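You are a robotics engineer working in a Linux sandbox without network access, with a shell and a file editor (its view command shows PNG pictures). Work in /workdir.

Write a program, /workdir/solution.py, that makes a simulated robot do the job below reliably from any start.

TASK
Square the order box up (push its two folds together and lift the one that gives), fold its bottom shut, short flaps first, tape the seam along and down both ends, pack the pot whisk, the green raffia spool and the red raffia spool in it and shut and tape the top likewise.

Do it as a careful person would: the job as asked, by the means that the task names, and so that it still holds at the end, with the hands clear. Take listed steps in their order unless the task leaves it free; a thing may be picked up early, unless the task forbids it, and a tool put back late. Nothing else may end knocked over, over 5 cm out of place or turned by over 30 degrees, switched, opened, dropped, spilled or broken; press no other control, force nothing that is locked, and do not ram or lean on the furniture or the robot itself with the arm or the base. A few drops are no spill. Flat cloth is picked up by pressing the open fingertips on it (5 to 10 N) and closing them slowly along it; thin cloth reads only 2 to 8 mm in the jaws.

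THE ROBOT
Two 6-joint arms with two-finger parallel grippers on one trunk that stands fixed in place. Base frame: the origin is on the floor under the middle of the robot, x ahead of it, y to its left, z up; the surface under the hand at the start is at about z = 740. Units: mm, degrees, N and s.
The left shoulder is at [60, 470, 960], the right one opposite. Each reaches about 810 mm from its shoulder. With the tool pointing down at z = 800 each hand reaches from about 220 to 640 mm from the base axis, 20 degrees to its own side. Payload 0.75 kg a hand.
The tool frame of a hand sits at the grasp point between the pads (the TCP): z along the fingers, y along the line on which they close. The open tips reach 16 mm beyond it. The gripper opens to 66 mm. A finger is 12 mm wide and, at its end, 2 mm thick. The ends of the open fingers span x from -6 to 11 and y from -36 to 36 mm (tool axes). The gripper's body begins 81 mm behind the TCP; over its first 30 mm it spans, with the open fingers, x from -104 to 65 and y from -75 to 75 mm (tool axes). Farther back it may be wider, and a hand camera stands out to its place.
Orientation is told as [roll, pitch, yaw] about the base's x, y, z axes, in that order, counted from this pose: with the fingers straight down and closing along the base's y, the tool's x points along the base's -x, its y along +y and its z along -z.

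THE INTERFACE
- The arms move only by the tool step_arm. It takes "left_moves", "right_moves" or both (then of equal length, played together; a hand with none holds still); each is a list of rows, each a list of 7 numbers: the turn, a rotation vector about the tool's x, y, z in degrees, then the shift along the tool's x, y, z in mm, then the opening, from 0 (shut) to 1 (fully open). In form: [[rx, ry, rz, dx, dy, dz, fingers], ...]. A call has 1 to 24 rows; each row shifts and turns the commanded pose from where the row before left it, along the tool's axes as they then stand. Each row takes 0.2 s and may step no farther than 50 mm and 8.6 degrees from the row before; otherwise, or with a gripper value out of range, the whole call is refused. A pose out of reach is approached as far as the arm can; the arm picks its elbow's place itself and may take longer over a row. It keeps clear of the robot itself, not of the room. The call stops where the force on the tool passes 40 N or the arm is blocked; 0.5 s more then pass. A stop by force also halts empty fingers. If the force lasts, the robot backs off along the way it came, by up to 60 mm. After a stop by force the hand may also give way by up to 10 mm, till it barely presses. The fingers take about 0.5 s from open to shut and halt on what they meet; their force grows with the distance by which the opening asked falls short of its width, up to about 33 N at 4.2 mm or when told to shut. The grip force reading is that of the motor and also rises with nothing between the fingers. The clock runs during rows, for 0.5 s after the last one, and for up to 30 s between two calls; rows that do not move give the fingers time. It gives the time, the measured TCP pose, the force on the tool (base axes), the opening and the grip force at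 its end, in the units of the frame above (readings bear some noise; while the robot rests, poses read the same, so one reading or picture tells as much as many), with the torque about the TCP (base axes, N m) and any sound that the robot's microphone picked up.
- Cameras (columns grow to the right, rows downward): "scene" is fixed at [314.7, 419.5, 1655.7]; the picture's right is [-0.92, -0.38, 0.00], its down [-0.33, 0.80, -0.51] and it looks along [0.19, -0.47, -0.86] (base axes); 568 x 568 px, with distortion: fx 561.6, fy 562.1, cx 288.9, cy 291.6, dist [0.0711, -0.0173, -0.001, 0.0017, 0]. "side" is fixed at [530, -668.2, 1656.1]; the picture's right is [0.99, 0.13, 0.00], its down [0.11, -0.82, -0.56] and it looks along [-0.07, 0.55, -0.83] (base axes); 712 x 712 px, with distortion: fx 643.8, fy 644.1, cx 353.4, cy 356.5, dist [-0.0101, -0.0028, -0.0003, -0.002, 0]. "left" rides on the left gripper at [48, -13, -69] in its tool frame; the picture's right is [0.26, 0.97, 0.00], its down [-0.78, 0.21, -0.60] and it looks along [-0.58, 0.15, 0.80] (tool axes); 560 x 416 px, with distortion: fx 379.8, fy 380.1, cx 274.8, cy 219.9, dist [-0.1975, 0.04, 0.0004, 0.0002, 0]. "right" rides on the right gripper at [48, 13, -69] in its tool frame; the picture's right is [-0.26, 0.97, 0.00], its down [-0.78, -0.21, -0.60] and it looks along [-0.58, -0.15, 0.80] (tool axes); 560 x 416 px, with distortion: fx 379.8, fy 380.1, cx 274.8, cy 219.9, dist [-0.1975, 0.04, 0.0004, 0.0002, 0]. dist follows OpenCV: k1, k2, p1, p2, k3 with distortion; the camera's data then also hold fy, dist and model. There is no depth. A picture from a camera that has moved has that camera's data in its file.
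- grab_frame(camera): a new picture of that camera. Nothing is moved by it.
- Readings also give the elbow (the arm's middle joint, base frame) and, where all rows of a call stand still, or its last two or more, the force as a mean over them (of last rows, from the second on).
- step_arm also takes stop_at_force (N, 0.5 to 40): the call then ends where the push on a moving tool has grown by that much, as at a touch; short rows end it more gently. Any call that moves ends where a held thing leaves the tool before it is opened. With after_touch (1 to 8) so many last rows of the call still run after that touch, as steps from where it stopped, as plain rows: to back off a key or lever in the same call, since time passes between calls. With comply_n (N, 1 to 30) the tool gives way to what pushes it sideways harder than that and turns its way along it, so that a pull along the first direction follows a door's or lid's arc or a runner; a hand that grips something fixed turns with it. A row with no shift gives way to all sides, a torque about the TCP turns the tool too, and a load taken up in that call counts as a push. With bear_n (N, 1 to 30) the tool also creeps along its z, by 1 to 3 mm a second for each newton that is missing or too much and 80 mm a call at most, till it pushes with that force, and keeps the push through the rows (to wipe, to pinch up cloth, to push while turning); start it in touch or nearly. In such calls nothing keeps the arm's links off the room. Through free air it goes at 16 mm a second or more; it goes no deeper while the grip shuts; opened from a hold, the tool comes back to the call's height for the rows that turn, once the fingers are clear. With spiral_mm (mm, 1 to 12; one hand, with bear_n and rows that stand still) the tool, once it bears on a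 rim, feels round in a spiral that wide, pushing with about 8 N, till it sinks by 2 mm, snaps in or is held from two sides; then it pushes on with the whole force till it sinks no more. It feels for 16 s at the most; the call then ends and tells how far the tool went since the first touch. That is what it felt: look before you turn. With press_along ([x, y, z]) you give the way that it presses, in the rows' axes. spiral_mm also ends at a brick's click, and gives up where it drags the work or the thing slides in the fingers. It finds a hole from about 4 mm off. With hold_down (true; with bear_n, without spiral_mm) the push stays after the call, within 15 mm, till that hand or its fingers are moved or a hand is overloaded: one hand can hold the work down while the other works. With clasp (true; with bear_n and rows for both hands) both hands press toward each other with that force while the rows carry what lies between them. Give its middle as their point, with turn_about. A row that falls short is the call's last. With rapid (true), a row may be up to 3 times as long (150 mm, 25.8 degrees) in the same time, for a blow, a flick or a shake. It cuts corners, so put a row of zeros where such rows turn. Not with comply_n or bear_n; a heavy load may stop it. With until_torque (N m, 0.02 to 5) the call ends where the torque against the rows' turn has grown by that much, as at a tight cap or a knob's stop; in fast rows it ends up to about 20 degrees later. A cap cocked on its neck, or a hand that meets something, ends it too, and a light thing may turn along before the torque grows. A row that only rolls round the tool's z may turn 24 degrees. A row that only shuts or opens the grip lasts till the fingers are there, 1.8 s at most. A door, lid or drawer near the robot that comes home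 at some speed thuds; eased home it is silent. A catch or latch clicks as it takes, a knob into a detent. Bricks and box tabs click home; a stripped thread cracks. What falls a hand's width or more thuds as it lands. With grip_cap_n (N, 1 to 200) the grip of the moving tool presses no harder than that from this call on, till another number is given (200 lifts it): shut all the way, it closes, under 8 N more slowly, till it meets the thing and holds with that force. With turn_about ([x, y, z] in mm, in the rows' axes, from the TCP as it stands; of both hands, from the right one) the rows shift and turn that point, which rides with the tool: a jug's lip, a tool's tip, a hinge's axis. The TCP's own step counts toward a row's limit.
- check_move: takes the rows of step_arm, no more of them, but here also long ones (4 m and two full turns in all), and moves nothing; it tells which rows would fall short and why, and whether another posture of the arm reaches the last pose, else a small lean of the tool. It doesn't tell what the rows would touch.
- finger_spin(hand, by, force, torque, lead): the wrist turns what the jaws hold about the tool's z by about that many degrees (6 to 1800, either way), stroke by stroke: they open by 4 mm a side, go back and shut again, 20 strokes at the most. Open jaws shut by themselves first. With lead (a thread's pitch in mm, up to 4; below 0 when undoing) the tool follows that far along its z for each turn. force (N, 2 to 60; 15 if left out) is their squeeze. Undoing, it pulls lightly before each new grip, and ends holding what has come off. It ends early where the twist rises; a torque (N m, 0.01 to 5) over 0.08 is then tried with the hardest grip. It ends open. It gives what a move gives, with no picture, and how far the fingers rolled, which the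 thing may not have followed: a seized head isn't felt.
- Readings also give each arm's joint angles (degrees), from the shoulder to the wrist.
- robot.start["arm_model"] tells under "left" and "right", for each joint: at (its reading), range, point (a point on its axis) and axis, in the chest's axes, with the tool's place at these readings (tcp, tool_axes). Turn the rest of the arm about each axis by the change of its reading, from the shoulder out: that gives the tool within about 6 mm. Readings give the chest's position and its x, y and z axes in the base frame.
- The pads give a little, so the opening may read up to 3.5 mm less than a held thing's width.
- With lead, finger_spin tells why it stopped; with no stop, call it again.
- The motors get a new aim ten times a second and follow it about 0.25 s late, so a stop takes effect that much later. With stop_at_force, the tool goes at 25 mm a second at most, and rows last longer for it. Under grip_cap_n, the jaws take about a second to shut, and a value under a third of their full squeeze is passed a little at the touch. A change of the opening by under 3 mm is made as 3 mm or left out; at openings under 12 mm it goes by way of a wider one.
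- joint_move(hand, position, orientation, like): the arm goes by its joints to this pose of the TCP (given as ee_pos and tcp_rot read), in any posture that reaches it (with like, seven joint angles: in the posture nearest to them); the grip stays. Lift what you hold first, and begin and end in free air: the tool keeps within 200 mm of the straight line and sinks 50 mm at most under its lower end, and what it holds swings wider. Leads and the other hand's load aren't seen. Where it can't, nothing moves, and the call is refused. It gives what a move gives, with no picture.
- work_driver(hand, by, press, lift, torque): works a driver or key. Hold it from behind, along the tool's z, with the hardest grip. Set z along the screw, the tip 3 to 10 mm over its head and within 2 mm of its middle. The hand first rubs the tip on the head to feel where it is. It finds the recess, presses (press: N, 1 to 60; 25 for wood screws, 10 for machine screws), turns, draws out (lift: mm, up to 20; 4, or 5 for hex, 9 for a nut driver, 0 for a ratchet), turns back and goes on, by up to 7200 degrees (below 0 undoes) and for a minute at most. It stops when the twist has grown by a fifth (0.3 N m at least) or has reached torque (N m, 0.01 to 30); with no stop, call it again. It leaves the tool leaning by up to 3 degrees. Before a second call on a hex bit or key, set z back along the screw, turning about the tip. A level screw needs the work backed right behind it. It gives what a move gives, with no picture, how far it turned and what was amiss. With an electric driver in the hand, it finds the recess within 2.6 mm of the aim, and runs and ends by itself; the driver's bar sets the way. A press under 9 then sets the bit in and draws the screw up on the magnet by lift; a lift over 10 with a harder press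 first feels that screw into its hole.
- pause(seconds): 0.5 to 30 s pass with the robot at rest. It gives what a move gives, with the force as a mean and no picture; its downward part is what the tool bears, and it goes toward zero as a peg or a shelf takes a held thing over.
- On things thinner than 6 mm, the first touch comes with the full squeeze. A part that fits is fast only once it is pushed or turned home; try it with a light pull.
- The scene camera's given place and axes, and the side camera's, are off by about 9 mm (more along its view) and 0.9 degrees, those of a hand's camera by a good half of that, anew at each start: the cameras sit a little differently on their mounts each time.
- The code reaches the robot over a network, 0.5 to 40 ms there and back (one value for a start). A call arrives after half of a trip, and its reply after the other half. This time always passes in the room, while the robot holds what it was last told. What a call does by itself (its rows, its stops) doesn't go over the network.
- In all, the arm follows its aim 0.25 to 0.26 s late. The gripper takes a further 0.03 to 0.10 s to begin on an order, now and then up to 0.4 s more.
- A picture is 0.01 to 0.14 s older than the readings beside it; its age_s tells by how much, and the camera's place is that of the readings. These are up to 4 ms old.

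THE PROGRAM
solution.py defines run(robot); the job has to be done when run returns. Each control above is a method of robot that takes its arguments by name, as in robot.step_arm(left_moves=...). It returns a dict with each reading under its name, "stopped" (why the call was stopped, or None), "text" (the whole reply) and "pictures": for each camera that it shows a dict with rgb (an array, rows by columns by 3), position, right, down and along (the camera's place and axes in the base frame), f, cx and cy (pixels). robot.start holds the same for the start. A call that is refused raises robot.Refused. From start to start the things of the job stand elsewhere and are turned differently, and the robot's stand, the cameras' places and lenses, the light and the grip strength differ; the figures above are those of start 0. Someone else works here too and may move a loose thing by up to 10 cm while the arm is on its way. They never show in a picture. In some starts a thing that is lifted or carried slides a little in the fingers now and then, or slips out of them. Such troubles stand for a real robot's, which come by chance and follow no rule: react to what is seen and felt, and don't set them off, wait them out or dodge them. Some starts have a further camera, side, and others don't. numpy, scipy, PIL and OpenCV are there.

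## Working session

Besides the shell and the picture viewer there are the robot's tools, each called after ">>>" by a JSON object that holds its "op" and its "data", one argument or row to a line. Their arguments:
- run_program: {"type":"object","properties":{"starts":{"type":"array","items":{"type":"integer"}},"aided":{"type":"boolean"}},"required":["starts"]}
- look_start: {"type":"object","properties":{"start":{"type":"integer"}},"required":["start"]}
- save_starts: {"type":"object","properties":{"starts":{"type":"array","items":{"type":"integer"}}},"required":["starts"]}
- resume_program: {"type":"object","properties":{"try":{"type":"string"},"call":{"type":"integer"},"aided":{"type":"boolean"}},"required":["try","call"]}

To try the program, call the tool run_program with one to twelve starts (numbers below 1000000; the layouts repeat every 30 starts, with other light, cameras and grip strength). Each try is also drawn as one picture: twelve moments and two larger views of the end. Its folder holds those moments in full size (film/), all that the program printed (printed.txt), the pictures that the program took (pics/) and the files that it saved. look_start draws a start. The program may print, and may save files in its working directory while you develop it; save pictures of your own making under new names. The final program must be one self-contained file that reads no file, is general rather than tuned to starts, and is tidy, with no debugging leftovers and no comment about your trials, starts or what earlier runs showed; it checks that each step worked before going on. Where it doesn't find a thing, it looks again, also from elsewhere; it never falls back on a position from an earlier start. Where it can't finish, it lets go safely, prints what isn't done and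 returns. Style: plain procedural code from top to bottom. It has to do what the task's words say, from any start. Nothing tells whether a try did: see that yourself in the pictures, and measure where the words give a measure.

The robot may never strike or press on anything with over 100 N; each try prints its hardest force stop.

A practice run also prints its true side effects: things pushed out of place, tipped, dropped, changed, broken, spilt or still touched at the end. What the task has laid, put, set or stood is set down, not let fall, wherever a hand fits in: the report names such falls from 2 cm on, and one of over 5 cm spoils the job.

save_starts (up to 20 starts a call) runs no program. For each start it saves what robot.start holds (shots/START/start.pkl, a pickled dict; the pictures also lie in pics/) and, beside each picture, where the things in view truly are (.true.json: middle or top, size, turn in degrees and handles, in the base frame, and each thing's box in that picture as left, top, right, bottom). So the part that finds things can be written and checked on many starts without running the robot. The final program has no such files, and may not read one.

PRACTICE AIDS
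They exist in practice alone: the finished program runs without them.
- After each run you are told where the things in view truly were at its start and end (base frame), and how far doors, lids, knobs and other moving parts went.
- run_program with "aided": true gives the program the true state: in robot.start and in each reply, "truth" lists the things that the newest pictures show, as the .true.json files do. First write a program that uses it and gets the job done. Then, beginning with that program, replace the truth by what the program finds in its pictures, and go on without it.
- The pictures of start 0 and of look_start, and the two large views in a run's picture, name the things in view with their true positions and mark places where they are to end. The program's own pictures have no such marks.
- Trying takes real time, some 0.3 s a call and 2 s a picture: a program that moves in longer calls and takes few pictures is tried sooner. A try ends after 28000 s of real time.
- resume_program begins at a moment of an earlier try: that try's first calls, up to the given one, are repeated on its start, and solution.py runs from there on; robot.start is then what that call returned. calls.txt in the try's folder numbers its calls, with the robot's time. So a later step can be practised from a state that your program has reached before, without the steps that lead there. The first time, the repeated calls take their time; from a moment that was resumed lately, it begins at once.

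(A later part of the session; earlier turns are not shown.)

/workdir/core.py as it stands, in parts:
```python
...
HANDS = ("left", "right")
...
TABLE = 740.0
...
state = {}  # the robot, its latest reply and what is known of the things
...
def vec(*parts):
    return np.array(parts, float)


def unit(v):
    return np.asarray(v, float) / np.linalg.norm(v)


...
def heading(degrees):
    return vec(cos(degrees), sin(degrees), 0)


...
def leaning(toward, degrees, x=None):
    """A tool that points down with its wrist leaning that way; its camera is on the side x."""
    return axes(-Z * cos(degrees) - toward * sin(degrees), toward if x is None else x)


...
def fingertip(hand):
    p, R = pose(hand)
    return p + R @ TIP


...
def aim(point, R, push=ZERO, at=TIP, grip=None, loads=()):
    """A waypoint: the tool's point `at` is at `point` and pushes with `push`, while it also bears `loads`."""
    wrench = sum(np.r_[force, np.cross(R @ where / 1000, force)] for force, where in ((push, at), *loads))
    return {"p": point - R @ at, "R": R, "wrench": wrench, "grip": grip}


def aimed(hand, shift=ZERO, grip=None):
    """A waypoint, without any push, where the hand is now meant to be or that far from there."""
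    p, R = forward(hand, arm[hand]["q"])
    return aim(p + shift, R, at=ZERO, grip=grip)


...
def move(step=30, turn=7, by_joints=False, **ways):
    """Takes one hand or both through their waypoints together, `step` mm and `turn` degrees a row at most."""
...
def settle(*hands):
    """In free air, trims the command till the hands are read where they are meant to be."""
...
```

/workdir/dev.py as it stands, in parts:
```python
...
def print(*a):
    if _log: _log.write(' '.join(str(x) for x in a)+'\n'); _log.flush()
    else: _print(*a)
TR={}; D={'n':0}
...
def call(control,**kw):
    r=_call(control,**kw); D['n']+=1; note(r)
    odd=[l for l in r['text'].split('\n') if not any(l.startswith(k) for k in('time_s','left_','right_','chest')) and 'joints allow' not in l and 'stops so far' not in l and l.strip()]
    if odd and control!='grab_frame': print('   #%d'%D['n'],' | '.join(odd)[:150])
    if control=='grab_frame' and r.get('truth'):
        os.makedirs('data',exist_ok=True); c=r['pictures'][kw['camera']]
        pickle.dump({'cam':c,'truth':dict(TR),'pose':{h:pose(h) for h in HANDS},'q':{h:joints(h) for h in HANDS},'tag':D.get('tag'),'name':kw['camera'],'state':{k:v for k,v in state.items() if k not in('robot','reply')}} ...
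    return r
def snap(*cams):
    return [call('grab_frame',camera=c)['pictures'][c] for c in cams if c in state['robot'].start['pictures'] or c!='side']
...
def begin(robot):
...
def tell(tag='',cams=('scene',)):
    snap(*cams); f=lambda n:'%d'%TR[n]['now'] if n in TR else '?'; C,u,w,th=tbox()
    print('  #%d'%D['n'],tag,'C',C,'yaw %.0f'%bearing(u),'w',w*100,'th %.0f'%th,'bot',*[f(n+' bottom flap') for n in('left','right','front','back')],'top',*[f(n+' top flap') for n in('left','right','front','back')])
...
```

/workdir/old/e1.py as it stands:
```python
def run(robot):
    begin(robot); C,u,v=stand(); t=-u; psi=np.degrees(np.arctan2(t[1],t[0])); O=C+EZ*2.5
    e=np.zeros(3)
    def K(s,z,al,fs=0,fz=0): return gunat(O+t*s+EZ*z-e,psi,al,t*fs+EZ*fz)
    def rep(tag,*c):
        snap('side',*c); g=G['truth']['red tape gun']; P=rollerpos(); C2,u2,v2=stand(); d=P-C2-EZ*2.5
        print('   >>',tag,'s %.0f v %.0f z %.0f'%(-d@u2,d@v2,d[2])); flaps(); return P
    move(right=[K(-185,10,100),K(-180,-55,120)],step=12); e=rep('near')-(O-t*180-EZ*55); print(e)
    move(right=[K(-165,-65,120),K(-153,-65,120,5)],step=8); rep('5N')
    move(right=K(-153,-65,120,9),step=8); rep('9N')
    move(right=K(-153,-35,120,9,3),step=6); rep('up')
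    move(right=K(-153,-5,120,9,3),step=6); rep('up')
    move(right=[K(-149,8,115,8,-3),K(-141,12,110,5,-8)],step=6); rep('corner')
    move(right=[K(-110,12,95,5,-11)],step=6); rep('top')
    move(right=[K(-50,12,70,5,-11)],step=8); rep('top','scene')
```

```bash
cd /workdir && cat dev.py steps.py e1.py mk L; ls old
```

```text
# ---- dev only
import os, pickle, glob, sys
np.set_printoptions(precision=0, suppress=True, linewidth=200, formatter={'float':lambda x:'%.0f'%x})
_log=open('log.txt','w') if 'runs' in os.getcwd() else None
_print=print
def print(*a):
    if _log: _log.write(' '.join(str(x) for x in a)+'\n'); _log.flush()
    else: _print(*a)
TR={}; D={'n':0}
_call=call
def note(r):
    for t in r.get('truth') or []: TR[t['name'].replace('order box ','')]=t
def call(control,**kw):
    r=_call(control,**kw); D['n']+=1; note(r)
    odd=[l for l in r['text'].split('\n') if not any(l.startswith(k) for k in('time_s','left_','right_','chest')) and 'joints allow' not in l and 'stops so far' not in l and l.strip()]
    if odd and control!='grab_frame': print('   #%d'%D['n'],' | '.join(odd)[:150])
    if control=='grab_frame' and r.get('truth'):
        os.makedirs('data',exist_ok=True); c=r['pictures'][kw['camera']]
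        pickle.dump({'cam':c,'truth':dict(TR),'pose':{h:pose(h) for h in HANDS},'q':{h:joints(h) for h in HANDS},'tag':D.get('tag'),'name':kw['camera'],'state':{k:v for k,v in state.items() if k not in('robot','reply')}},open('data/%03d_%s.pkl'%(D['n'],kw['camera']),'wb'))
    return r
def snap(*cams):
    return [call('grab_frame',camera=c)['pictures'][c] for c in cams if c in state['robot'].start['pictures'] or c!='side']
def mark(tag):
    r=state['reply']; os.makedirs('state',exist_ok=True); D['tag']=tag
    pickle.dump({'key':r['right_ee_pos']+r['left_ee_pos'],'arm':arm,'D':D,'TR':TR,'state':{k:v for k,v in state.items() if k not in('robot','reply')}},open('state/%.1f.pkl'%r['time_s'],'wb'))
    print('== MARK',tag,'call',D['n'],'t',r['time_s'])
def begin(robot):
    if robot.start['time_s']==0: note(robot.start); wake(robot); return None
    t=robot.start['time_s']; key=np.array(robot.start['right_ee_pos']+robot.start['left_ee_pos']); best=None
    for f in sorted(glob.glob('/workdir/runs/*/state/*.pkl')):
        d=abs(float(os.path.basename(f)[:-4])-t)
        if d<4:
            s=pickle.load(open(f,'rb')); e=np.abs(np.array(s['key'])-key).max()+d
            if 'arm' in s and e<16 and (best is None or e<=best[0]): best=(e,f,s)
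    if not best: print('NO STATE'); raise SystemExit
    s=best[2]; arm.update(s['arm']); state.update(s['state'],robot=robot,reply=robot.start); D.update(s['D']); TR.update(s['TR']); note(robot.start)
    print('resumed',best[1][14:],D['tag'],'%.1f'%best[0]); return D['tag']
def err(tag='',*hs):
    print('#%d'%D['n'],tag,' | '.join('%s e%s F%s w%.0f q%s'%(h[0],pose(h)[0]-forward(h,arm[h]['q'])[0],np.array(state['reply'][h+'_force']),gap(h),joints(h)) for h in hs or HANDS))
def tbox():
    """true box: middle of the walls, u (left to right), w (toward the bottom flaps), theta"""
    b=TR['order box']; c=np.array(b['centre']); f=TR['front bottom flap']
    piv=lambda n:np.array(TR[n]['pivot'])
    u=heading(b['yaw']); w=unit(piv('front bottom flap')-c); w=unit(w-u*(w@u)); n=np.cross(u,w); th=TR['left wall']['now']
    return c+73.25*(u*cos(th)+n*sin(th)),u,w,th
def tell(tag='',cams=('scene',)):
    snap(*cams); f=lambda n:'%d'%TR[n]['now'] if n in TR else '?'; C,u,w,th=tbox()
    print('  #%d'%D['n'],tag,'C',C,'yaw %.0f'%bearing(u),'w',w*100,'th %.0f'%th,'bot',*[f(n+' bottom flap') for n in('left','right','front','back')],'top',*[f(n+' top flap') for n in('left','right','front','back')])
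def stages(robot,table,stop=None):
    tag=begin(robot); names=[n for n,_ in table]
    for n,f in table[names.index(tag)+1 if tag else 0:]:
        f(); mark(n)
        if n==stop: break

# ---------------------------------------------------------------- the steps

def square_up(c, u, reach):
    """Pushes the folds of the flat box together, lifts the right one and carries it on to the angle `reach`."""
    v = np.cross(Z, u)
    left_fold, crease = c - u * 138 - v * 10, c + u * 137 - v * 10
    stop = leaning(-u, 24, -v)
    lifter = lambda lean: leaning(u, lean, -v)
    move(left=aim(left_fold - u * 18 + Z * 90, stop, grip=0), right=aim(crease + u * 172 + Z * 90, lifter(8), grip=0), by_joints=True)
    move(left=aim(left_fold - u * 18 + Z * 22, stop), right=aim(crease + u * 172 + Z * 22, lifter(8)), step=15)
    settle(*HANDS); err('above')
    move(left=aim(left_fold - u * 16 - Z * 9, stop), right=aim(crease + u * 168 - Z * 9, lifter(8)), step=6)
    floor = {hand: Z * (fingertip(hand)[2] - TABLE) for hand in HANDS}; err('table'); print(floor)
    left_fold, crease = left_fold + floor["left"], crease + floor["right"]

    def brace(force):
        return aim(left_fold - u * 3, stop, u * force - Z * 4)

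    def edge(angle, along, inward, lean=8, below=0):
        out, onward = u * cos(angle) + Z * sin(angle), Z * cos(angle) - u * sin(angle)
        return aim(crease + out * 150 + Z * 2.5, lifter(lean), onward * along - out * inward, at=vec(0, 3 + 0.38 * below, 16 - below))

    move(left=[brace(0), brace(8), brace(19)], right=[edge(0, 0, 0), edge(0, 0, 8), edge(0, 0, 19)], step=5); tell('push'); err()
    for angle, along, inward, lean, below in ((4, 2, 19, 8, 0), (12, 4, 17, 8, 0), (25, 4.5, 9, 8, 3), (40, 5, 5.5, 8, 8), (55, 5.5, 4, 4, 12), (70, 6, 6, -5, 15)):
        move(left=brace(along * sin(angle) + inward * cos(angle)), right=edge(angle, along, inward, lean, below), step=6); tell(angle); err()
    move(left=brace(8), right=edge(76, 6, 14, -15, 17), step=6); tell(76); err()
    move(left=[aim(left_fold - u * 20 + Z * 25, stop), aim(left_fold - u * 110 + Z * 170, stop)]); tell('left off'); err()
    for angle in (90, 105, 118, reach):
        move(right=edge(angle, 6, 14, -22, 18), step=6); tell(angle); err('', 'right')
    move(right=[edge(a, 0, 0, -22, 18) for a in (reach - 15, reach - 30, reach - 42)], step=8); tell('back')
    move(right=aimed("right", u * 40 + Z * 60)); tell('free')


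def sq():
    b=TR['order box']; c=np.array(b['centre']); c[2]=740; square_up(c,heading(b['yaw']),130)
def run(robot):
    stages(robot,[('square',sq)])
#!/bin/bash
cd /workdir; cat core.py "$@" > solution.py; python3 -m py_compile solution.py
#!/bin/bash
d=$(ls -d /workdir/runs/*/ | tail -1); echo $d; cut -c1-${1:-170} $d/log.txt
e1.py
lib0.py
lib1.py
lib2.py
s_flaps.py
s_long.py
s_short.py
```

```bash
cd /workdir && cat old/s_flaps.py old/s_short.py old/s_long.py; cat old/lib2.py; cat Y; cat lib0.py | head -80
```

```text
sc=lambda th:(np.sin(np.radians(th)),np.cos(np.radians(th)))
up=lambda P,z:(P[0]+EZ*z,*P[1:])
def shorts(C,u,v):
    S={'left':-1,'right':1}
    def P(s,z,F=(0,0),lean=0.15): return {h:T(C+S[h]*u*(136-s)+EZ*(z-3.5)+v*14,aimx(-EZ-S[h]*u*lean+v*0.12,-v),-S[h]*u*F[0]+EZ*F[1]) for h in HANDS}
    def arc(th,r,F,lean=0.15):
        s,c=sc(th); return P(r*s-3*c,r*c+3*s,(F*c,-F*s),lean)
    K=[P(-25,58)]+[arc(*a) for a in((0,58,2),(25,58,5),(50,58,4),(75,55,4),(100,50,4),(125,46,5,0.1),(145,43,6,0),(162,43,12,-0.08))]
    move(**{h:[k[h] for k in K] for h in HANDS},step=10); snap('side'); err('over'); flaps()
    K=[P(38,-25,lean=0),P(38,40)]; move(**{h:[k[h] for k in K] for h in HANDS},step=15); snap('side'); flaps('free')
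def longs(C,u,v):
    RL=aimx(-EZ+u*0.65,-u); d=unit(v-0.4*u); RR=aimx(-EZ+d*0.9,-d)
    def L(th,F,r=58,out=0):
        s,c=sc(th); y=73-r*s+3*c+out; z=r*c+3*s
        if y>33: return W(C-u*55+v*(y-33)+EZ*z-RL[:,2]*16,RL,F*(-v*c-EZ*s),RL.T@(v*33)+vec(0,0,16),1)
        return T(C-u*55+EZ*(40*c/s+2),RL,-2*F*s*EZ,1)
    def R(th,F,r=58,out=0):
        s,c=sc(th); return T(C-u*52-v*(73-r*s+3*c+out)+EZ*(r*c+3*s),RR,F*(v*c-EZ*s))
    move(left=W(want('left')[0]+EZ*65-u*20,want('left')[1]),right=W(want('right')[0]+EZ*65,want('right')[1]))
    move(left=[up(L(0,0,out=15),40),L(0,0,out=15)],right=[up(R(0,0,out=25),40),R(0,0,out=25)])
    for a,b,F in((0,0,3),(15,25,8),(35,50,8),(52,68,7),(65,75,7)):
        move(left=L(a,F),right=R(b,F),step=8); snap('side'); err('%d %d'%(a,b)); flaps()
    move(right=[R(60,0,out=20),up(R(60,0,out=90),40)])
    move(left=L(90,9),step=6); snap('side'); err('held'); flaps()
def gunW(Rg,ref,P,F=(0,0,0),wg=WG,g=None):
    tp,tR=G['hold']
    return W(P+Rg@(tp-ref),Rg@tR,F,tR.T@(ROLLER-tp),g,[(EZ*wg,tR.T@(COM-tp))])
def gunat(P,psi,al,F=(0,0,0)):
    return gunW(turn(EZ,psi+180)@turn(EY,al)@turn(EX,90),ROLLER,P,F)
def hold2(tag=''):
    g=G['truth']['red tape gun']; c=np.array(g['centre']); h=np.array(g['handles'][0]); p,R0=pose('right')
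    def res(x):
        R=Rot.from_rotvec(x).as_matrix()
        return np.r_[(c+R@vec(-93.4,-17,0)-h),(np.degrees(np.arccos(R[2,2]))-g['tilt']),0.1*(R[:,1]+R0[:,1])*57,((np.degrees(np.arctan2(R[1,0],R[0,0]))-g['yaw']+180)%360-180)*np.hypot(R[0,0],R[1,0])]
    Rg=Rot.from_rotvec(least_squares(res,Rot.from_matrix(R0@np.diag([1.,-1,-1])@turn(EY,30)).as_rotvec()).x).as_matrix()
    print('#%d'%G['n'],tag,'roller',np.round(c+Rg@ROLLER),'a',np.round(Rg[:,0]*100),'c',np.round(Rg[:,2]*100),'rel',np.round(rotvec(np.diag([1.,-1,-1])@R0.T@Rg)),'F',np.round(force('right')),'q',np.round(joints('right')[ACTIVE]).astype(int))
    return Rg.T@(p-c),Rg.T@R0
def takegun():
    g=G['truth']['red tape gun']; a=turn(EZ,g['yaw'])[:,0]; p=np.array(g['handles'][0])+a*36; R=aimx(-EZ,a)
    move(right=W(p+EZ*230-a*100,aimx(-EZ,-a),g=1),joint=True)
    move(right=W(p+EZ*120,R),joint=True); move(right=W(p-EZ*2,R),step=15); err('gun','right'); fingers(right=0)
    move(right=W(p+EZ*170,R,EZ*4,g=0),step=12); snap('side'); G['hold']=hold2('lift')
def rollerpos():
    G['hold']=hold2(); p,R=pose('right'); tp,tR=G['hold']; return p+R@tR.T@(ROLLER-tp)
def run(robot):
    begin(robot); snap('side'); C,u,v=stand(); flaps()
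    S={'left':-1,'right':1}
    R={h:aimx(-EZ-S[h]*u*0.15+v*0.12,-v) for h in HANDS}
    def P(s,z,F=(0,0)): return {h:T(C+S[h]*u*(136-s)+EZ*(z-3.5)+v*14,R[h],-S[h]*u*F[0]+EZ*F[1]) for h in HANDS}
    move(**P(-25,58)); err(); 
    def arc(th,r,F):
        s,c=np.sin(np.radians(th)),np.cos(np.radians(th)); return P(r*s-3*c,r*c+3*s,(F*c,-F*s))
    for th,r,F in((0,58,2),(25,58,5),(50,58,5),(75,55,5),(100,50,6),(125,46,7),(140,43,8),(150,43,10),(155,43,14)):
        move(**arc(th,r,F),step=8); snap('side'); err('%d'%th); flaps()
    move(**P(38,-25),step=8); move(**P(38,40),step=15); snap('side','left'); err(); flaps('free')
def run(robot):
    begin(robot); snap('side'); C,u,v=stand(); flaps()
    RL=aimx(-EZ+u*0.65,-u); d=unit(v-0.4*u); RR=aimx(-EZ+d*0.8,-d)
    sc=lambda th:(np.sin(np.radians(th)),np.cos(np.radians(th)))
    def L(th,F,r=58,out=0):
        s,c=sc(th); y=73-r*s+3*c+out; z=r*c+3*s
        if y>33: return W(C-u*55+v*(y-33)+EZ*z-RL[:,2]*16,RL,F*(-v*c-EZ*s),RL.T@(v*33)+vec(0,0,16),1)
        return T(C-u*55+EZ*z,RL,-2*F*s*EZ,y/33)
    def R(th,F,r=58,out=0):
        s,c=sc(th); return T(C-u*35-v*(73-r*s+3*c+out)+EZ*(r*c+3*s),RR,F*(v*c-EZ*s))
    up=lambda P,z:(P[0]+EZ*z,*P[1:])
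    move(left=W(want('left')[0]+EZ*65-u*20,want('left')[1]),right=W(want('right')[0]+EZ*65,want('right')[1]))
    move(left=up(L(0,0,out=15),40),right=up(R(0,0,out=25),40)); snap('side'); err(); flaps()
    move(left=L(0,0,out=15),right=R(0,0,out=25)); snap('side'); err(); flaps()
    for a,b,F in((0,0,3),(15,25,7),(35,50,8),(52,68,8),(65,75,8)):
        move(left=L(a,F),right=R(b,F),step=8); snap('side'); err('%d %d'%(a,b)); flaps()
    move(right=[R(60,0,out=20),up(R(60,0,out=90),40)]); snap('side'); err(); flaps()
    for a,F in((80,8),(90,8),(90,11)):
        move(left=L(a,F),step=6); snap('side'); err('%d'%a); flaps()
    snap('left')
ACTIVE=[0,1,3,4,5,6]
def W(p,R,F=(0,0,0),arm=(0,0,16),g=None,extra=()):
    w=np.zeros(6)
    for f,a in((F,arm),*extra): w+=np.r_[f,np.cross(R@np.asarray(a,float)/1000,f)]
    return (np.asarray(p,float),R,w,g)
def T(p,R,F=(0,0,0),g=None,at=(0,0,16)):
    return W(np.asarray(p,float)-R@np.asarray(at,float),R,F,at,g)
def sync(hs=HANDS):
    G.setdefault('aim',{}); G.setdefault('slip',{})
    for h in hs: G['aim'][h]=(solve(h,G['cmd'][h]),np.zeros(6)); G['slip'][h]=np.zeros(7)
def want(h): return fk(h,G['aim'][h][0])[:2]
def line(h,q,w,goal,n):
    a=fk(h,q)[:2]; out=[]
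    for i,P in enumerate(between(a,goal,n=n)):
        q=solve(h,P,q); out.append((q,w+(goal[2]-w)*(i+1)/n,goal[3]))
    return out
def curve(h,q,w,goal,n):
    q1=solve(h,goal,q); return [(q+(q1-q)*(i+1)/n,w+(goal[2]-w)*(i+1)/n,goal[3]) for i in range(n)]
def offset(h,q,w,slip):
    r=np.hypot(*(fk(h,q)[3]-SH[h])[:2])/1000
    d=vec(.08,.3+.62*r,0,.43,.18,.23,.16)*slip; d[1]+=.35-1.3*r
    d[ACTIVE]+=jac(h,q).T@w/STIFF
    return fk(h,q+d)[:2]
def move(left=None,right=None,step=25,deg=6,joint=False,**opt):
    if 'aim' not in G: sync()
    goals={h:(g if isinstance(g,list) else [g]) for h,g in(('left',left),('right',right)) if g is not None}
    state={h:G['aim'][h] for h in goals}; plan={h:[] for h in goals}; slip={h:G['slip'][h].copy() for h in goals}; sent={h:G['cmd'][h] for h in goals}
    for k in range(max(len(g) for g in goals.values())):
        seg={h:g[min(k,len(g)-1)] for h,g in goals.items()}
        n=max(len(between(fk(h,state[h][0]),seg[h],step,deg)) for h in goals)
        while True:
            part={}; ok=True; z={}
            for h in goals:
                part[h]=[]; z[h]=slip[h].copy(); q0=state[h][0]; P0=sent[h]
                for q,w,g in(curve if joint else line)(h,*state[h],seg[h],n):
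                    z[h]=np.clip(z[h]+(q-q0)/0.25,-1,1); P=offset(h,q,w,z[h])
                    ok&=np.linalg.norm(P[0]-P0[0])<min(48,step*1.3+14) and np.linalg.norm(rotvec(P[1].T@P0[1]))<8.4
                    if (q<LO).any() or (q>HI).any(): print('LIMIT',h,np.round(q))
                    part[h].append((P,g,q,w,z[h])); q0,P0=q,P
            if ok: break
            n+=1+n//5
            if n>300: raise RuntimeError('no path')
        for h in goals: plan[h]+=part[h]; P,g,q,w,zz=part[h][-1]; state[h]=(q,w); slip[h]=zz; sent[h]=P
    for h in goals: G['aim'][h]=state[h]; G['slip'][h]=slip[h]
    ok=play({h:[(P[0],P[1]) if g is None else (P[0],P[1],g) for P,g,*_ in plan[h]] for h in goals},**opt)
    if not ok: sync(goals if 'as was asked' in G['read']['text'] else HANDS); keep()
    return ok
def fingers(**g): return play({h:[(*G['cmd'][h],v)] for h,v in g.items()},**({}))
def err(tag='',*hs):
    print('#%d'%G['n'],tag,' | '.join('%s e%s F%s'%(h[0],np.round(pose(h)[0]-want(h)[0]).astype(int),np.round(force(h)).astype(int)) for h in hs or HANDS))
def flaps(tag=''):
    T_=G['truth']; b=T_['order box']; f=lambda n:'%d'%T_[n]['now'] if n in T_ else '?'
    C=stand()[0]
    print('   ',tag,'C',np.round(C).astype(int),'yaw',b['yaw'],'tilt',b['tilt'],'th',f('left wall'),'bot',*[f(n+' bottom flap') for n in('left','right','front','back')],'top',*[f(n+' top flap') for n in('left','right','front','back')])
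#!/usr/bin/env python3
# Y cols width run|- cam idx,idx|all x y z halfmm [cam ...]  crops about a 3D point (halfmm 0 = whole)
import sys,glob,cv2,numpy as np,os
from sheet import sheet
from lib0 import loadcam,project
if os.path.exists('/workdir/v/a.png'): os.remove('/workdir/v/a.png')
r=sys.argv[3]; d=sorted(glob.glob('/workdir/runs/%s*/'%('' if r=='-' else r)))[-1]; ims=[]; a=sys.argv[4:]
while a:
    cam,idx,x,y,z,w=a[:6]; a=a[6:]; f=sorted(glob.glob(d+'pics/*_%s.png'%cam)); P=np.array([x,y,z],float); w=float(w)
    I=range(len(f)) if idx=='all' else range(*slice(*[int(k) if k else None for k in idx.split(':')]).indices(len(f))) if ':' in idx else [int(i) for i in idx.split(',')]
    for i in I:
        if i>=len(f): continue
        c=loadcam(f[i]); im=c['rgb'][...,::-1]
        if w:
            uv=project(c,P); s=w*c['f']/((P-c['position'])@c['along']); n=int(sys.argv[2])
            im=cv2.warpAffine(im,np.array([[2*s/n,0,uv[0]-s],[0,2*s/n,uv[1]-s]]),(n,n),flags=cv2.INTER_CUBIC|cv2.WARP_INVERSE_MAP)
        im=np.ascontiguousarray(im); cv2.putText(im,os.path.basename(f[i])[:-4],(3,14),0,.5,(0,255,255),1); ims.append(im)
sheet(ims,'/workdir/v/a.png',int(sys.argv[1]),int(sys.argv[2]))
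import numpy as np, cv2, pickle, os, time
from scipy.spatial.transform import Rotation as Rot
from scipy.optimize import least_squares
np.set_printoptions(precision=1, suppress=True, linewidth=200)
HANDS=('left','right')
DOWN=np.diag([-1.,1,-1])
EX,EY,EZ=np.eye(3)
SH={'left':np.array([60.,470,960]),'right':np.array([60.,-470,960])}
def vec(*a): return np.array(a,float)
def unit(v): v=np.asarray(v,float); return v/np.linalg.norm(v)
def turn(axis,deg): return Rot.from_rotvec(unit(axis)*deg,degrees=True).as_matrix()
def rot(rpy): return Rot.from_euler('xyz',rpy,degrees=True).as_matrix()@DOWN
def rpy(R): return Rot.from_matrix(R@DOWN).as_euler('xyz',degrees=True)
def rotvec(R): return Rot.from_matrix(R).as_rotvec(degrees=True)
def aimx(z,x):
    z=unit(z); x=unit(np.asarray(x,float)-z*(np.asarray(x,float)@z)); return np.c_[x,np.cross(z,x),z]
def aimy(z,y):
    z=unit(z); y=unit(np.asarray(y,float)-z*(np.asarray(y,float)@z)); return np.c_[np.cross(y,z),y,z]
def fk(h,q):
    s=1 if h=='right' else -1
    R=turn(EZ,s*q[0])@turn(EY,q[1]); e=SH[h]+R@vec(60,0,300)
    R=R@turn(EY,q[3]); w=e+R@vec(0,0,300)
    R=R@turn(EZ,s*q[4])@turn(EY,q[5])@turn(EZ,s*q[6])
    return w+R[:,2]*199.7,R,e,w
def ik(h,p,R,near=None):
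    s=1 if h=='right' else -1
    w=p-R[:,2]*199.7-SH[h]; q1=np.degrees(np.arctan2(w[1],w[0])); r=np.hypot(w[0],w[1]); d=np.hypot(r,w[2]); a=np.hypot(60,300)
    if d>a+300-0.5: return None
    el=np.degrees(np.arctan2(r,w[2])); ua=el-np.degrees(np.arccos((a*a+d*d-9e4)/(2*a*d))); fa=el+np.degrees(np.arccos((9e4+d*d-a*a)/(600*d)))
    q2=ua-11.31; q4=fa-q2
    M=(turn(EZ,q1)@turn(EY,fa)).T@R
    b=np.degrees(np.arccos(np.clip(M[2,2],-1,1))); a5=np.degrees(np.arctan2(M[1,2],M[0,2])); a7=np.degrees(np.arctan2(M[2,1],-M[2,0]))
    wr=lambda x:(x+180)%360-180
    c=[vec(s*q1,q2,0,q4,s*a5,b,s*a7),vec(s*q1,q2,0,q4,s*wr(a5+180),-b,s*wr(a7+180))]
    if near is None: return c
    return min(c,key=lambda q:np.abs(q-near)[4:].sum())
def project(cam,P):
    P=np.asarray(P,float); d=P-cam['position']; z=d@cam['along']; x=d@cam['right']/z; y=d@cam['down']/z
    k1,k2,p1,p2,k3=cam['dist']; r=x*x+y*y; g=1+r*(k1+r*(k2+r*k3))
    return np.stack([cam['f']*(x*g+2*p1*x*y+p2*(r+2*x*x))+cam['cx'],cam['fy']*(y*g+p1*(r+2*y*y)+2*p2*x*y)+cam['cy']],-1)
def rays(cam,uv):
    K=np.array([[cam['f'],0,cam['cx']],[0,cam['fy'],cam['cy']],[0,0,1]])
    n=cv2.undistortPointsIter(np.asarray(uv,float).reshape(-1,1,2),K,np.asarray(cam['dist'],float),None,None,(3,30,1e-6)).reshape(-1,2)
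    return n[:,:1]*cam['right']+n[:,1:]*cam['down']+cam['along']
def onplane(cam,uv,z):
    d=rays(cam,uv); return cam['position']+d*((z-cam['position'][2])/d[:,2])[:,None]
def loadcam(f):
    import json
    c={k:(np.array(v) if isinstance(v,list) else v) for k,v in json.load(open(f[:-4]+'.json')).items()}
    c['rgb']=cv2.imread(f)[...,::-1].copy(); return c
def warp(cam,o,u,v,nu,nv):
    a,b=np.meshgrid(np.arange(nu),np.arange(nv)); m=project(cam,o+a[...,None]*u+b[...,None]*v).astype(np.float32)
    return cv2.remap(cam['rgb'],m[...,0],m[...,1],cv2.INTER_CUBIC)
def jac(h,q):
    p,R,_,_=fk(h,q); J=[]
    for i in(0,1,3,4,5,6):
        d=np.array(q,float); d[i]+=0.01; p2,R2,_,_=fk(h,d); J.append(np.r_[(p2-p)/1000,np.radians(rotvec(R2@R.T))]/np.radians(0.01))
    return np.array(J).T
```

```bash
cd /workdir && ./L 200; ls runs; ls runs/032*/ runs/032*/film; cat runs/010*/log.txt | cut -c1-200 | head -60
```

```text
/workdir/runs/032_start7/
#6 above l e[0 -0 1] F[-1 1 -7] w0 q[47 41 87 26 35 33] | r e[-2 -0 -0] F[1 0 -7] w0 q[1 26 114 12 42 -12]
#7 table l e[4 -0 6] F[-7 7 5] w0 q[47 45 86 28 32 30] | r e[1 -3 11] F[-8 -3 25] w0 q[2 29 114 13 38 -13]
{'left': array([-0, -0, -3]), 'right': array([0, 0, 2])}
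  #9 push C [422 -191 739] yaw -86 w [-100 -7 0] th 2 bot 0 0 0 0 top 0 0 0 0
#9  l e[-0 -2 3] F[-7 24 6] w0 q[48 46 83 26 34 33] | r e[-6 1 1] F[4 -20 -6] w0 q[5 28 115 13 39 -10]
  #11 4 C [422 -191 742] yaw -86 w [-100 -7 0] th 2 bot 0 0 0 0 top 0 0 0 0
#11  l e[-0 -2 3] F[-5 22 7] w0 q[48 46 83 26 34 33] | r e[-6 1 -1] F[3 -18 -6] w0 q[5 27 115 12 41 -9]
  #13 12 C [423 -190 749] yaw -86 w [-100 -7 0] th 2 bot 0 0 0 0 top 0 0 0 0
#13  l e[0 -5 5] F[-5 20 7] w0 q[48 46 83 27 34 33] | r e[-4 1 0] F[1 -18 -6] w0 q[5 24 114 12 44 -8]
  #15 25 C [419 -171 758] yaw -85 w [-100 -9 0] th 2 bot 0 0 0 0 top 0 0 0 0
#15  l e[-12 -20 11] F[-3 7 9] w0 q[50 46 82 27 34 34] | r e[-4 15 2] F[0 -4 -9] w0 q[8 19 114 11 48 -5]
  #17 40 C [422 -169 767] yaw -84 w [-99 -10 0] th 2 bot 0 0 0 0 top 0 0 0 0
#17  l e[-11 -19 13] F[-6 7 12] w0 q[50 46 82 27 34 33] | r e[-1 2 1] F[2 -6 -8] w0 q[10 16 112 10 52 -2]
  #19 55 C [423 -167 775] yaw -84 w [-99 -10 0] th 2 bot 0 0 0 0 top 0 0 0 0
#19  l e[-10 -18 15] F[-6 9 15] w0 q[50 45 82 27 34 34] | r e[2 -18 3] F[3 -13 -5] w0 q[13 14 109 4 56 8]
  #21 70 C [431 -161 781] yaw -83 w [-99 -12 0] th 2 bot 0 0 0 0 top 0 0 0 0
#21  l e[-4 -13 16] F[-5 12 18] w0 q[49 45 82 26 35 34] | r e[12 -40 2] F[-7 -26 4] w0 q[20 15 104 -7 63 21]
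   #22 stopped in row 2 (right hand): the arm was blocked (hand on something outside); the commanded pose is now the measured one
  #23 76 C [432 -164 739] yaw -83 w [-99 -12 0] th 2 bot 0 0 0 0 top 0 0 0 0
#23  l e[0 -0 -0] F[3 -3 0] w0 q[49 45 82 26 35 34] | r e[0 0 -0] F[11 5 -3] w0 q[22 18 102 -11 66 26]
  #25 left off C [432 -164 739] yaw -83 w [-99 -12 0] th 2 bot 0 0 0 0 top 0 0 0 0
#25  l e[5 -0 13] F[9 -9 -1] w0 q[39 15 99 23 50 31] | r e[-0 0 0] F[8 3 -3] w0 q[22 17 102 -11 66 26]
  #27 90 C [432 -164 739] yaw -83 w [-99 -12 0] th 2 bot 0 0 0 0 top 0 0 0 0
#27  r e[-8 14 5] F[-8 -7 -1] w0 q[40 23 92 -18 77 40]
  #29 105 C [432 -164 739] yaw -83 w [-99 -12 0] th 2 bot 0 0 0 0 top 0 0 0 0
#29  r e[-4 4 3] F[-7 -8 -0] w0 q[42 27 86 -18 80 43]
  #31 118 C [432 -164 739] yaw -83 w [-99 -12 0] th 2 bot 0 0 0 0 top 0 0 0 0
#31  r e[1 -6 2] F[-8 -8 0] w0 q[44 32 81 -17 82 45]
  #33 130 C [432 -164 739] yaw -83 w [-99 -12 0] th 2 bot 0 0 0 0 top 0 0 0 0
#33  r e[8 -13 3] F[-7 -9 0] w0 q[46 37 76 -17 83 47]
  #35 back C [432 -164 739] yaw -83 w [-99 -12 0] th 2 bot 0 0 0 0 top 0 0 0 0
  #37 free C [432 -164 739] yaw -83 w [-99 -12 0] th 2 bot 0 0 0 0 top 0 0 0 0
== MARK square call 37 t 31.0
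003_start27
004_start27
005_start10
006_start10
007_start10
008_start10
009_start10
010_start10
011_start10
012_start10
013_start10
014_start27
015_start27
016_start27
017_start27
018_start27
019_start27
020_start27
021_start10
022_start1
022_start8
023_start10
024_start10
025_start10
026_start10
027_start10
028_start10
029_start10
030_start10
031_start10
032_start7
runs/032_start7/:
calls.txt
data
film
film.png
log.txt
pics
printed.txt
solution.py
state

runs/032_start7/film:
00_0s.png
01_12s.png
02_12s.png
03_14s.png
04_16s.png
05_17s.png
06_20s.png
07_21s.png
08_25s.png
09_27s.png
10_30s.png
11_31s.png
resumed /workdir/runs/009_start10/state/41.8.pkl 30
#31 push 12 18 l p [362.4   1.3 757.9] c-p [-33.1 -32.    7.1] dR [-2.8 -0.7 -3.4] F [ 5.  12.1  7.6] w 0.0 q [ 54  48  76  14  44 -44]
#31 push 12 18 r p [ 371.7 -438.4  782.7] c-p [-1.2 29.6  3.7] dR [ 2.1 -0.9  3.5] F [  8.4 -17.5  -5.4] w 0.0 q [ 10  17 128 -10  36 107]
#32  BOX [368.0, -143.0, 742.0] yaw -89.0 tilt 0 walls L,R,B 11 11 168 | bot l,r,f,b 0 0 0 0 | top 0 0 0 0
#33 push 18 14 l p [362.4   1.3 757.9] c-p [-25.7 -24.4   4.3] dR [-1.9 -0.5 -2.3] F [6.7 5.1 7.2] w 0.0 q [ 54  48  76  14  44 -45]
#33 push 18 14 r p [ 369.6 -434.5  798.6] c-p [ 0.2 22.   2.6] dR [ 1.5 -0.7  2.2] F [  5.3 -12.7  -3.8] w 0.0 q [  8  14 128  -4  38 100]
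#34  BOX [368.0, -144.0, 742.0] yaw -89.0 tilt 0 walls L,R,B 18 18 161 | bot l,r,f,b 0 0 0 0 | top 0 0 0 0
#35 push 25 10 l p [362.3   1.3 757.9] c-p [-18.6 -16.6   1.3] dR [-1.2 -0.3 -1.7] F [6.5 2.7 4.9] w 0.0 q [ 54  48  76  14  43 -45]
#35 push 25 10 r p [ 366.6 -429.   813.5] c-p [ 2.9 15.5  4.5] dR [ 1.3 -1.   1.2] F [ 1.3 -9.8 -4.5] w 0.0 q [  6  12 128   3  41  93]
#36  BOX [367.0, -144.0, 742.0] yaw -90.0 tilt 0 walls L,R,B 24 24 155 | bot l,r,f,b 0 0 0 0 | top 0 0 0 0
#37 push 32 8 l p [362.3   1.4 757.9] c-p [-15.1 -12.7  -0.2] dR [-0.9 -0.2 -1.5] F [-2.6 11.1  3.1] w 0.0 q [ 54  48  76  14  43 -44]
#37 push 32 8 r p [ 365.6 -422.   828.4] c-p [ 3.6 12.8  5.5] dR [ 1.5 -1.   0.9] F [-0.2 -7.6 -5.7] w 0.0 q [  5   9 128   8  44  88]
#38  BOX [367.0, -145.0, 742.0] yaw -90.0 tilt 0 walls L,R,B 31 31 148 | bot l,r,f,b 0 0 0 0 | top 0 0 0 0
#39 push 40 7 l p [362.2   1.6 757.9] c-p [-13.1 -10.9  -0.8] dR [-0.8 -0.2 -1.4] F [0.5 8.3 4.2] w 0.0 q [ 54  48  76  14  43 -44]
#39 push 40 7 r p [ 365.9 -409.8  846.4] c-p [2.8 9.8 4.1] dR [ 1.2 -0.8  1. ] F [ 0.7 -5.  -4.7] w 0.0 q [  4   7 127  15  47  83]
#40  BOX [367.0, -145.0, 742.0] yaw -90.0 tilt 0 walls L,R,B 40 40 139 | bot l,r,f,b 0 0 0 0 | top 0 0 0 0
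#41 push 50 6 l p [362.1   1.6 757.9] c-p [-11.2  -8.9  -1.4] dR [-0.6 -0.  -1. ] F [-0.3  6.7  3.2] w 0.0 q [ 54  48  76  14  43 -44]
#41 push 50 6 r p [ 365.5 -393.2  863.4] c-p [2.7 8.2 5.2] dR [ 1.2 -0.8  1. ] F [ 0.  -4.3 -5. ] w 0.0 q [  4   5 126  22  51  78]
#42  BOX [367.0, -145.0, 742.0] yaw -90.0 tilt 0 walls L,R,B 50 50 129 | bot l,r,f,b 0 0 0 0 | top 0 0 0 0
#46  BOX [359.0, -152.0, 742.0] yaw -88.0 tilt 0 walls L,R,B 13 13 166 | bot l,r,f,b 0 0 0 0 | top 0 0 0 0
#48  BOX [359.0, -152.0, 742.0] yaw -88.0 tilt 0 walls L,R,B 13 13 166 | bot l,r,f,b 0 0 0 0 | top 0 0 0 0
#50  BOX [359.0, -152.0, 742.0] yaw -88.0 tilt 0 walls L,R,B 13 13 166 | bot l,r,f,b 0 0 0 0 | top 0 0 0 0
   #52 left hand out of reach, approached as far as the arm can: row 6 (row 6: the arm would meet the robot's body; short by 25.0 mm and 0.0 degrees)
#55 pin l p [ 272.5 -101.2  767.5] c-p [ -7.2   0.1 -36.7] dR [-0.1  0.5 -0.1] F [-4.7 14.5 11.1] w 0.0 q [ 77  54  66 -33  44 104]
#56  BOX [360.0, -154.0, 743.0] yaw -88.0 tilt 1 walls L,R,B 2 2 178 | bot l,r,f,b 1 0 0 0 | top 0 0 0 0
```

```bash
cd /workdir && cat > e1.py <<'EOF'
def trial(ll,rl,lx,rx):
    snap('scene'); b=TR['order box']; c=np.array(b['centre']); c[2]=740; u=heading(b['yaw']); v=np.cross(Z,u)
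    A,B=c-u*138-v*10,c+u*137-v*10
    RL=leaning(-u,ll,{'v':-v,'u':-u}[lx]); RR=leaning(u,rl,{'v':-v,'u':-u}[rx])
    move(left=aim(A-u*18+Z*70,RL,grip=0),right=aim(B+u*172+Z*70,RR,grip=0),by_joints=True)
    move(left=aim(A-u*18+Z*22,RL),right=aim(B+u*172+Z*22,RR),step=15); settle(*HANDS)
    move(left=aim(A-u*16-Z*9,RL),right=aim(B+u*168-Z*9,RR),step=6)
    A=A+Z*(fingertip('left')[2]-TABLE); B=B+Z*(fingertip('right')[2]-TABLE)
    def both(h,F):
        P=B+u*152+Z*h; d=unit(P-A)
        return dict(left=aim(A-u*3,RL,d*F-Z*6*(F>0)),right=aim(P,RR,-d*F+Z*(2 if h else -1)))
    move(**both(0,0),step=5); move(**both(0,12),step=5); move(**both(22,12),step=5); out=[]
    for F in (12,15,18,21,24,27,30):
        ok=move(**both(22,F),step=5); call('pause',seconds=1); snap('scene'); th=TR['left wall']['now']
        out.append('%d:%.0f(z%.0f,%.0f,d%.0f)'%(F,th,TR['order box']['centre'][2],state['reply']['left_force'][1],(fingertip('right')-fingertip('left'))@u))
        if th>7 or not ok: break
    print(ll,rl,lx,rx,*out)
    move(**both(0,8),step=5); move(**both(0,0),step=5); move(left=aimed('left',Z*60-u*15),right=aimed('right',Z*60+u*15))
    tell('after')
    move(left=aim(c+Z*50,RL)); move(left=aim(c+Z*5,RL,-Z*12),step=8); move(left=aim(c+Z*60,RL))
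def run(robot):
    begin(robot)
    for a in ((24,8,'v','v'),(17,-8,'u','u'),(17,-8,'v','v'),(0,0,'v','v'),(35,20,'v','v')): trial(*a)
EOF
./mk dev.py e1.py
```

```text
(no output)
```

>>> {"op": "run_program", "data": {
  "starts": [7],
  "aided": true
}}

```text
start 7: the program crashed; ended at 35 s after 37 calls; force stops 0; side effects: none; picture: runs/033_start7/film.png
truly, at the start (base frame, mm): order box middle [418.0, -122.0, 742.0], turned -85.0 degrees; pot whisk middle [418.0, 147.0, 764.0], turned 85.0 degrees; order box inside top [364.0, -126.0, 818.0], turned -85.0 degrees; green raffia spool middle [327.0, 262.0, 768.0], turned 8.0 degrees; red raffia spool middle [539.0, 269.0, 768.0], turned 23.0 degrees; order box front bottom flap middle [320.0, -130.0, 742.0], turned to 0.0 degrees (shut 90.0, open 0.0); order box left bottom flap middle [318.0, -67.0, 748.0], turned to 0.0 degrees (shut 90.0, open 0.0); order box left wall middle [413.0, -59.0, 748.0], turned to 2.0 degrees (shut 90.0, open 0.0); order box back bottom flap middle [332.0, -279.0, 751.0], turned to 0.0 degrees (shut 90.0, open 0.0); order box back wall middle [430.0, -271.0, 751.0], turned to 178.0 degrees (shut 90.0, open 0.0); order box left top flap middle [507.0, -51.0, 748.0], turned to 0.0 degrees (shut 90.0, open 0.0); order box front top flap middle [517.0, -113.0, 742.0], turned to 0.0 degrees (shut 90.0, open 0.0); order box right bottom flap middle [341.0, -341.0, 744.0], turned to -0.0 degrees (shut 90.0, open 0.0); order box right wall middle [436.0, -334.0, 744.0], turned to 2.0 degrees (shut 90.0, open 0.0); order box back top flap middle [529.0, -263.0, 751.0], turned to 0.0 degrees (shut 90.0, open 0.0); order box right top flap middle [530.0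, -326.0, 744.0], turned to -0.0 degrees (shut 90.0, open 0.0)
truly, at the end (base frame, mm): order box middle [415.0, -101.0, 742.0], turned -85.0 degrees; pot whisk middle [418.0, 147.0, 764.0], turned 85.0 degrees; green raffia spool middle [327.0, 262.0, 768.0], turned 8.0 degrees; red raffia spool middle [539.0, 269.0, 768.0], turned 23.0 degrees; order box left wall middle [410.0, -38.0, 748.0], turned to 2.0 degrees (shut 90.0, open 0.0); red tape gun middle [460.0, -536.0, 769.0], turned 4.0 degrees; order box right wall middle [432.0, -313.0, 744.0], turned to 2.0 degrees (shut 90.0, open 0.0); order box left bottom flap middle [315.0, -46.0, 748.0], turned to 0.0 degrees (shut 90.0, open 0.0); order box left top flap middle [504.0, -31.0, 748.0], turned to 0.0 degrees (shut 90.0, open 0.0); order box right bottom flap middle [337.0, -320.0, 745.0], turned to 0.2 degrees (shut 90.0, open 0.0); order box right top flap middle [527.0, -305.0, 744.0], turned to 0.2 degrees (shut 90.0, open 0.0); order box front bottom flap middle [316.0, -109.0, 742.0], turned to 0.1 degrees (shut 90.0, open 0.0); order box back wall middle [427.0, -250.0, 751.0], turned to 178.0 degrees (shut 90.0, open 0.0); order box front top flap middle [513.0, -93.0, 742.0], turned to 0.1 degrees (shut 90.0, open 0.0); order box back bottom flap middle [328.0, -258.0, 751.0], turned to 0.1 degrees (shut 90.0, open 0.0); order box back top flap middle [525.0, -242.0, 751.0], turned to 0.1 degrees (shut 90.0, open 0.0)
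truly, parts that move: order box front bottom flap turns from 90 (shut) to 0 (open) degrees: 0 at the start, 0 to 0.1 on the way, 0.1 at the end; order box left bottom flap turns from 90 (shut) to 0 (open) degrees: 0 at the start, 0 to 0 on the way, 0 at the end; order box left wall turns from 90 (shut) to 0 (open) degrees: 2 at the start, 2 to 2 on the way, 2 at the end; order box back bottom flap turns from 90 (shut) to 0 (open) degrees: 0 at the start, 0 to 0.1 on the way, 0.1 at the end; order box back wall turns from 90 (shut) to 0 (open) degrees: 178 at the start, 178 to 178 on the way, 178 at the end; order box left top flap turns from 90 (shut) to 0 (open) degrees: 0 at the start, 0 to 0 on the way, 0 at the end; order box front top flap turns from 90 (shut) to 0 (open) degrees: 0 at the start, 0 to 0.1 on the way, 0.1 at the end; order box right bottom flap turns from 90 (shut) to 0 (open) degrees: -0 at the start, -0.1 to 0.2 on the way, 0.2 at the end
Traceback (most recent call last):
  File "solution.py", line 354, in run
    for a in ((24,8,'v','v'),(17,-8,'u','u'),(17,-8,'v','v'),(0,0,'v','v'),(35,20,'v','v')): trial(*a)
                                                                                             ~~~~~^^^^
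  File "solution.py", line 351, in trial
    move(left=aim(c+Z*50,RL)); move(left=aim(c+Z*5,RL,-Z*12),step=8); move(left=aim(c+Z*60,RL))
    ~~~~^^^^^^^^^^^^^^^^^^^^^
  File "solution.py", line 230, in move
    legs = {hand: leg(hand, plan[hand][-1], goals[hand], count, by_joints) for hand in ways}
                  ~~~^^^^^^^^^^^^^^^^^^^^^^^^^^^^^^^^^^^^^^^^^^^^^^^^^^^^^
  File "solution.py", line 183, in leg
    end = inverse(hand, goal["p"], goal["R"], start["q"])
  File "solution.py", line 106, in inverse
    raise Trouble(f"{np.round(p)} is out of the {hand} hand's reach")
<run_path>.Trouble: [417 -116 805] is out of the left hand's reach
```

```bash
cd /workdir && ./L 220
```

```text
/workdir/runs/033_start7/
24 8 v v 12:2(z748,15,d425) 15:2(z748,9,d391) 18:2(z742,5,d357) 21:2(z742,7,d348) 24:2(z742,5,d336) 27:2(z742,1,d321) 30:2(z742,3,d310)
  #37 after C [421 -174 739] yaw -85 w [-100 -9 0] th 2 bot 0 0 0 0 top 0 0 0 0
```

```bash
cd /workdir && cat > e1.py <<'EOF'
def trial(ll,rl,lx,rx,down):
    snap('scene'); b=TR['order box']; c=np.array(b['centre']); c[2]=740; u=heading(b['yaw']); v=np.cross(Z,u)
    A,B=c-u*138-v*10,c+u*137-v*10
    RL=leaning(-u,ll,{'v':-v,'u':-u}[lx]); RR=leaning(u,rl,{'v':-v,'u':-u}[rx])
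    move(left=aim(A-u*18+Z*70,RL,grip=0),right=aim(B+u*172+Z*70,RR,grip=0),by_joints=True)
    move(left=aim(A-u*18+Z*22,RL),right=aim(B+u*172+Z*22,RR),step=15); settle(*HANDS)
    move(left=aim(A-u*16-Z*9,RL),right=aim(B+u*168-Z*9,RR),step=6)
    A=A+Z*(fingertip('left')[2]-TABLE); B=B+Z*(fingertip('right')[2]-TABLE)
    def both(h,F):
        P=B+u*152+Z*h; d=unit(P-A)
        return dict(left=aim(A-u*3,RL,d*F-Z*down),right=aim(P,RR,-d*F+Z*(1 if h else -3)))
    def show(tag):
        snap('scene'); c2=np.array(TR['order box']['centre']); l=fingertip('left'); r=fingertip('right')
        print('   ',tag,'th %.1f z%.0f shift %.0f'%(TR['left wall']['now'],c2[2],(c2-c)@u),'L',vec((l-c2)@u+138,(l-A)@v,(l-A)[2]),vec(*state['reply']['left_force']),'R',vec((r-c2)@u-287,(r-B)@v,(r-B)[2]),vec(*state['reply']['right_force']))
    print(ll,rl,lx,rx,down,A[2],B[2])
    move(**both(0,0),step=5); move(**both(0,12),step=5); show('in'); move(**both(16,12),step=5); show('up')
    for F in (15,18,21,24,27):
        ok=move(**both(16,F),step=5); call('pause',seconds=1); show(F)
        if TR['left wall']['now']>6 or not ok or (fingertip('right')-fingertip('left'))@u<410: break
    move(**both(0,8),step=5); move(**both(0,0),step=5); move(left=aimed('left',Z*60-u*15),right=aimed('right',Z*60+u*15))
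    tell('after')
def run(robot):
    begin(robot)
    for a in ((17,-8,'u','u',6),(30,-8,'u','u',10),(32,-8,'v','v',10),(32,8,'v','v',10),(32,25,'v','v',10)): trial(*a)
EOF
./mk dev.py e1.py
```

```text
(no output)
```

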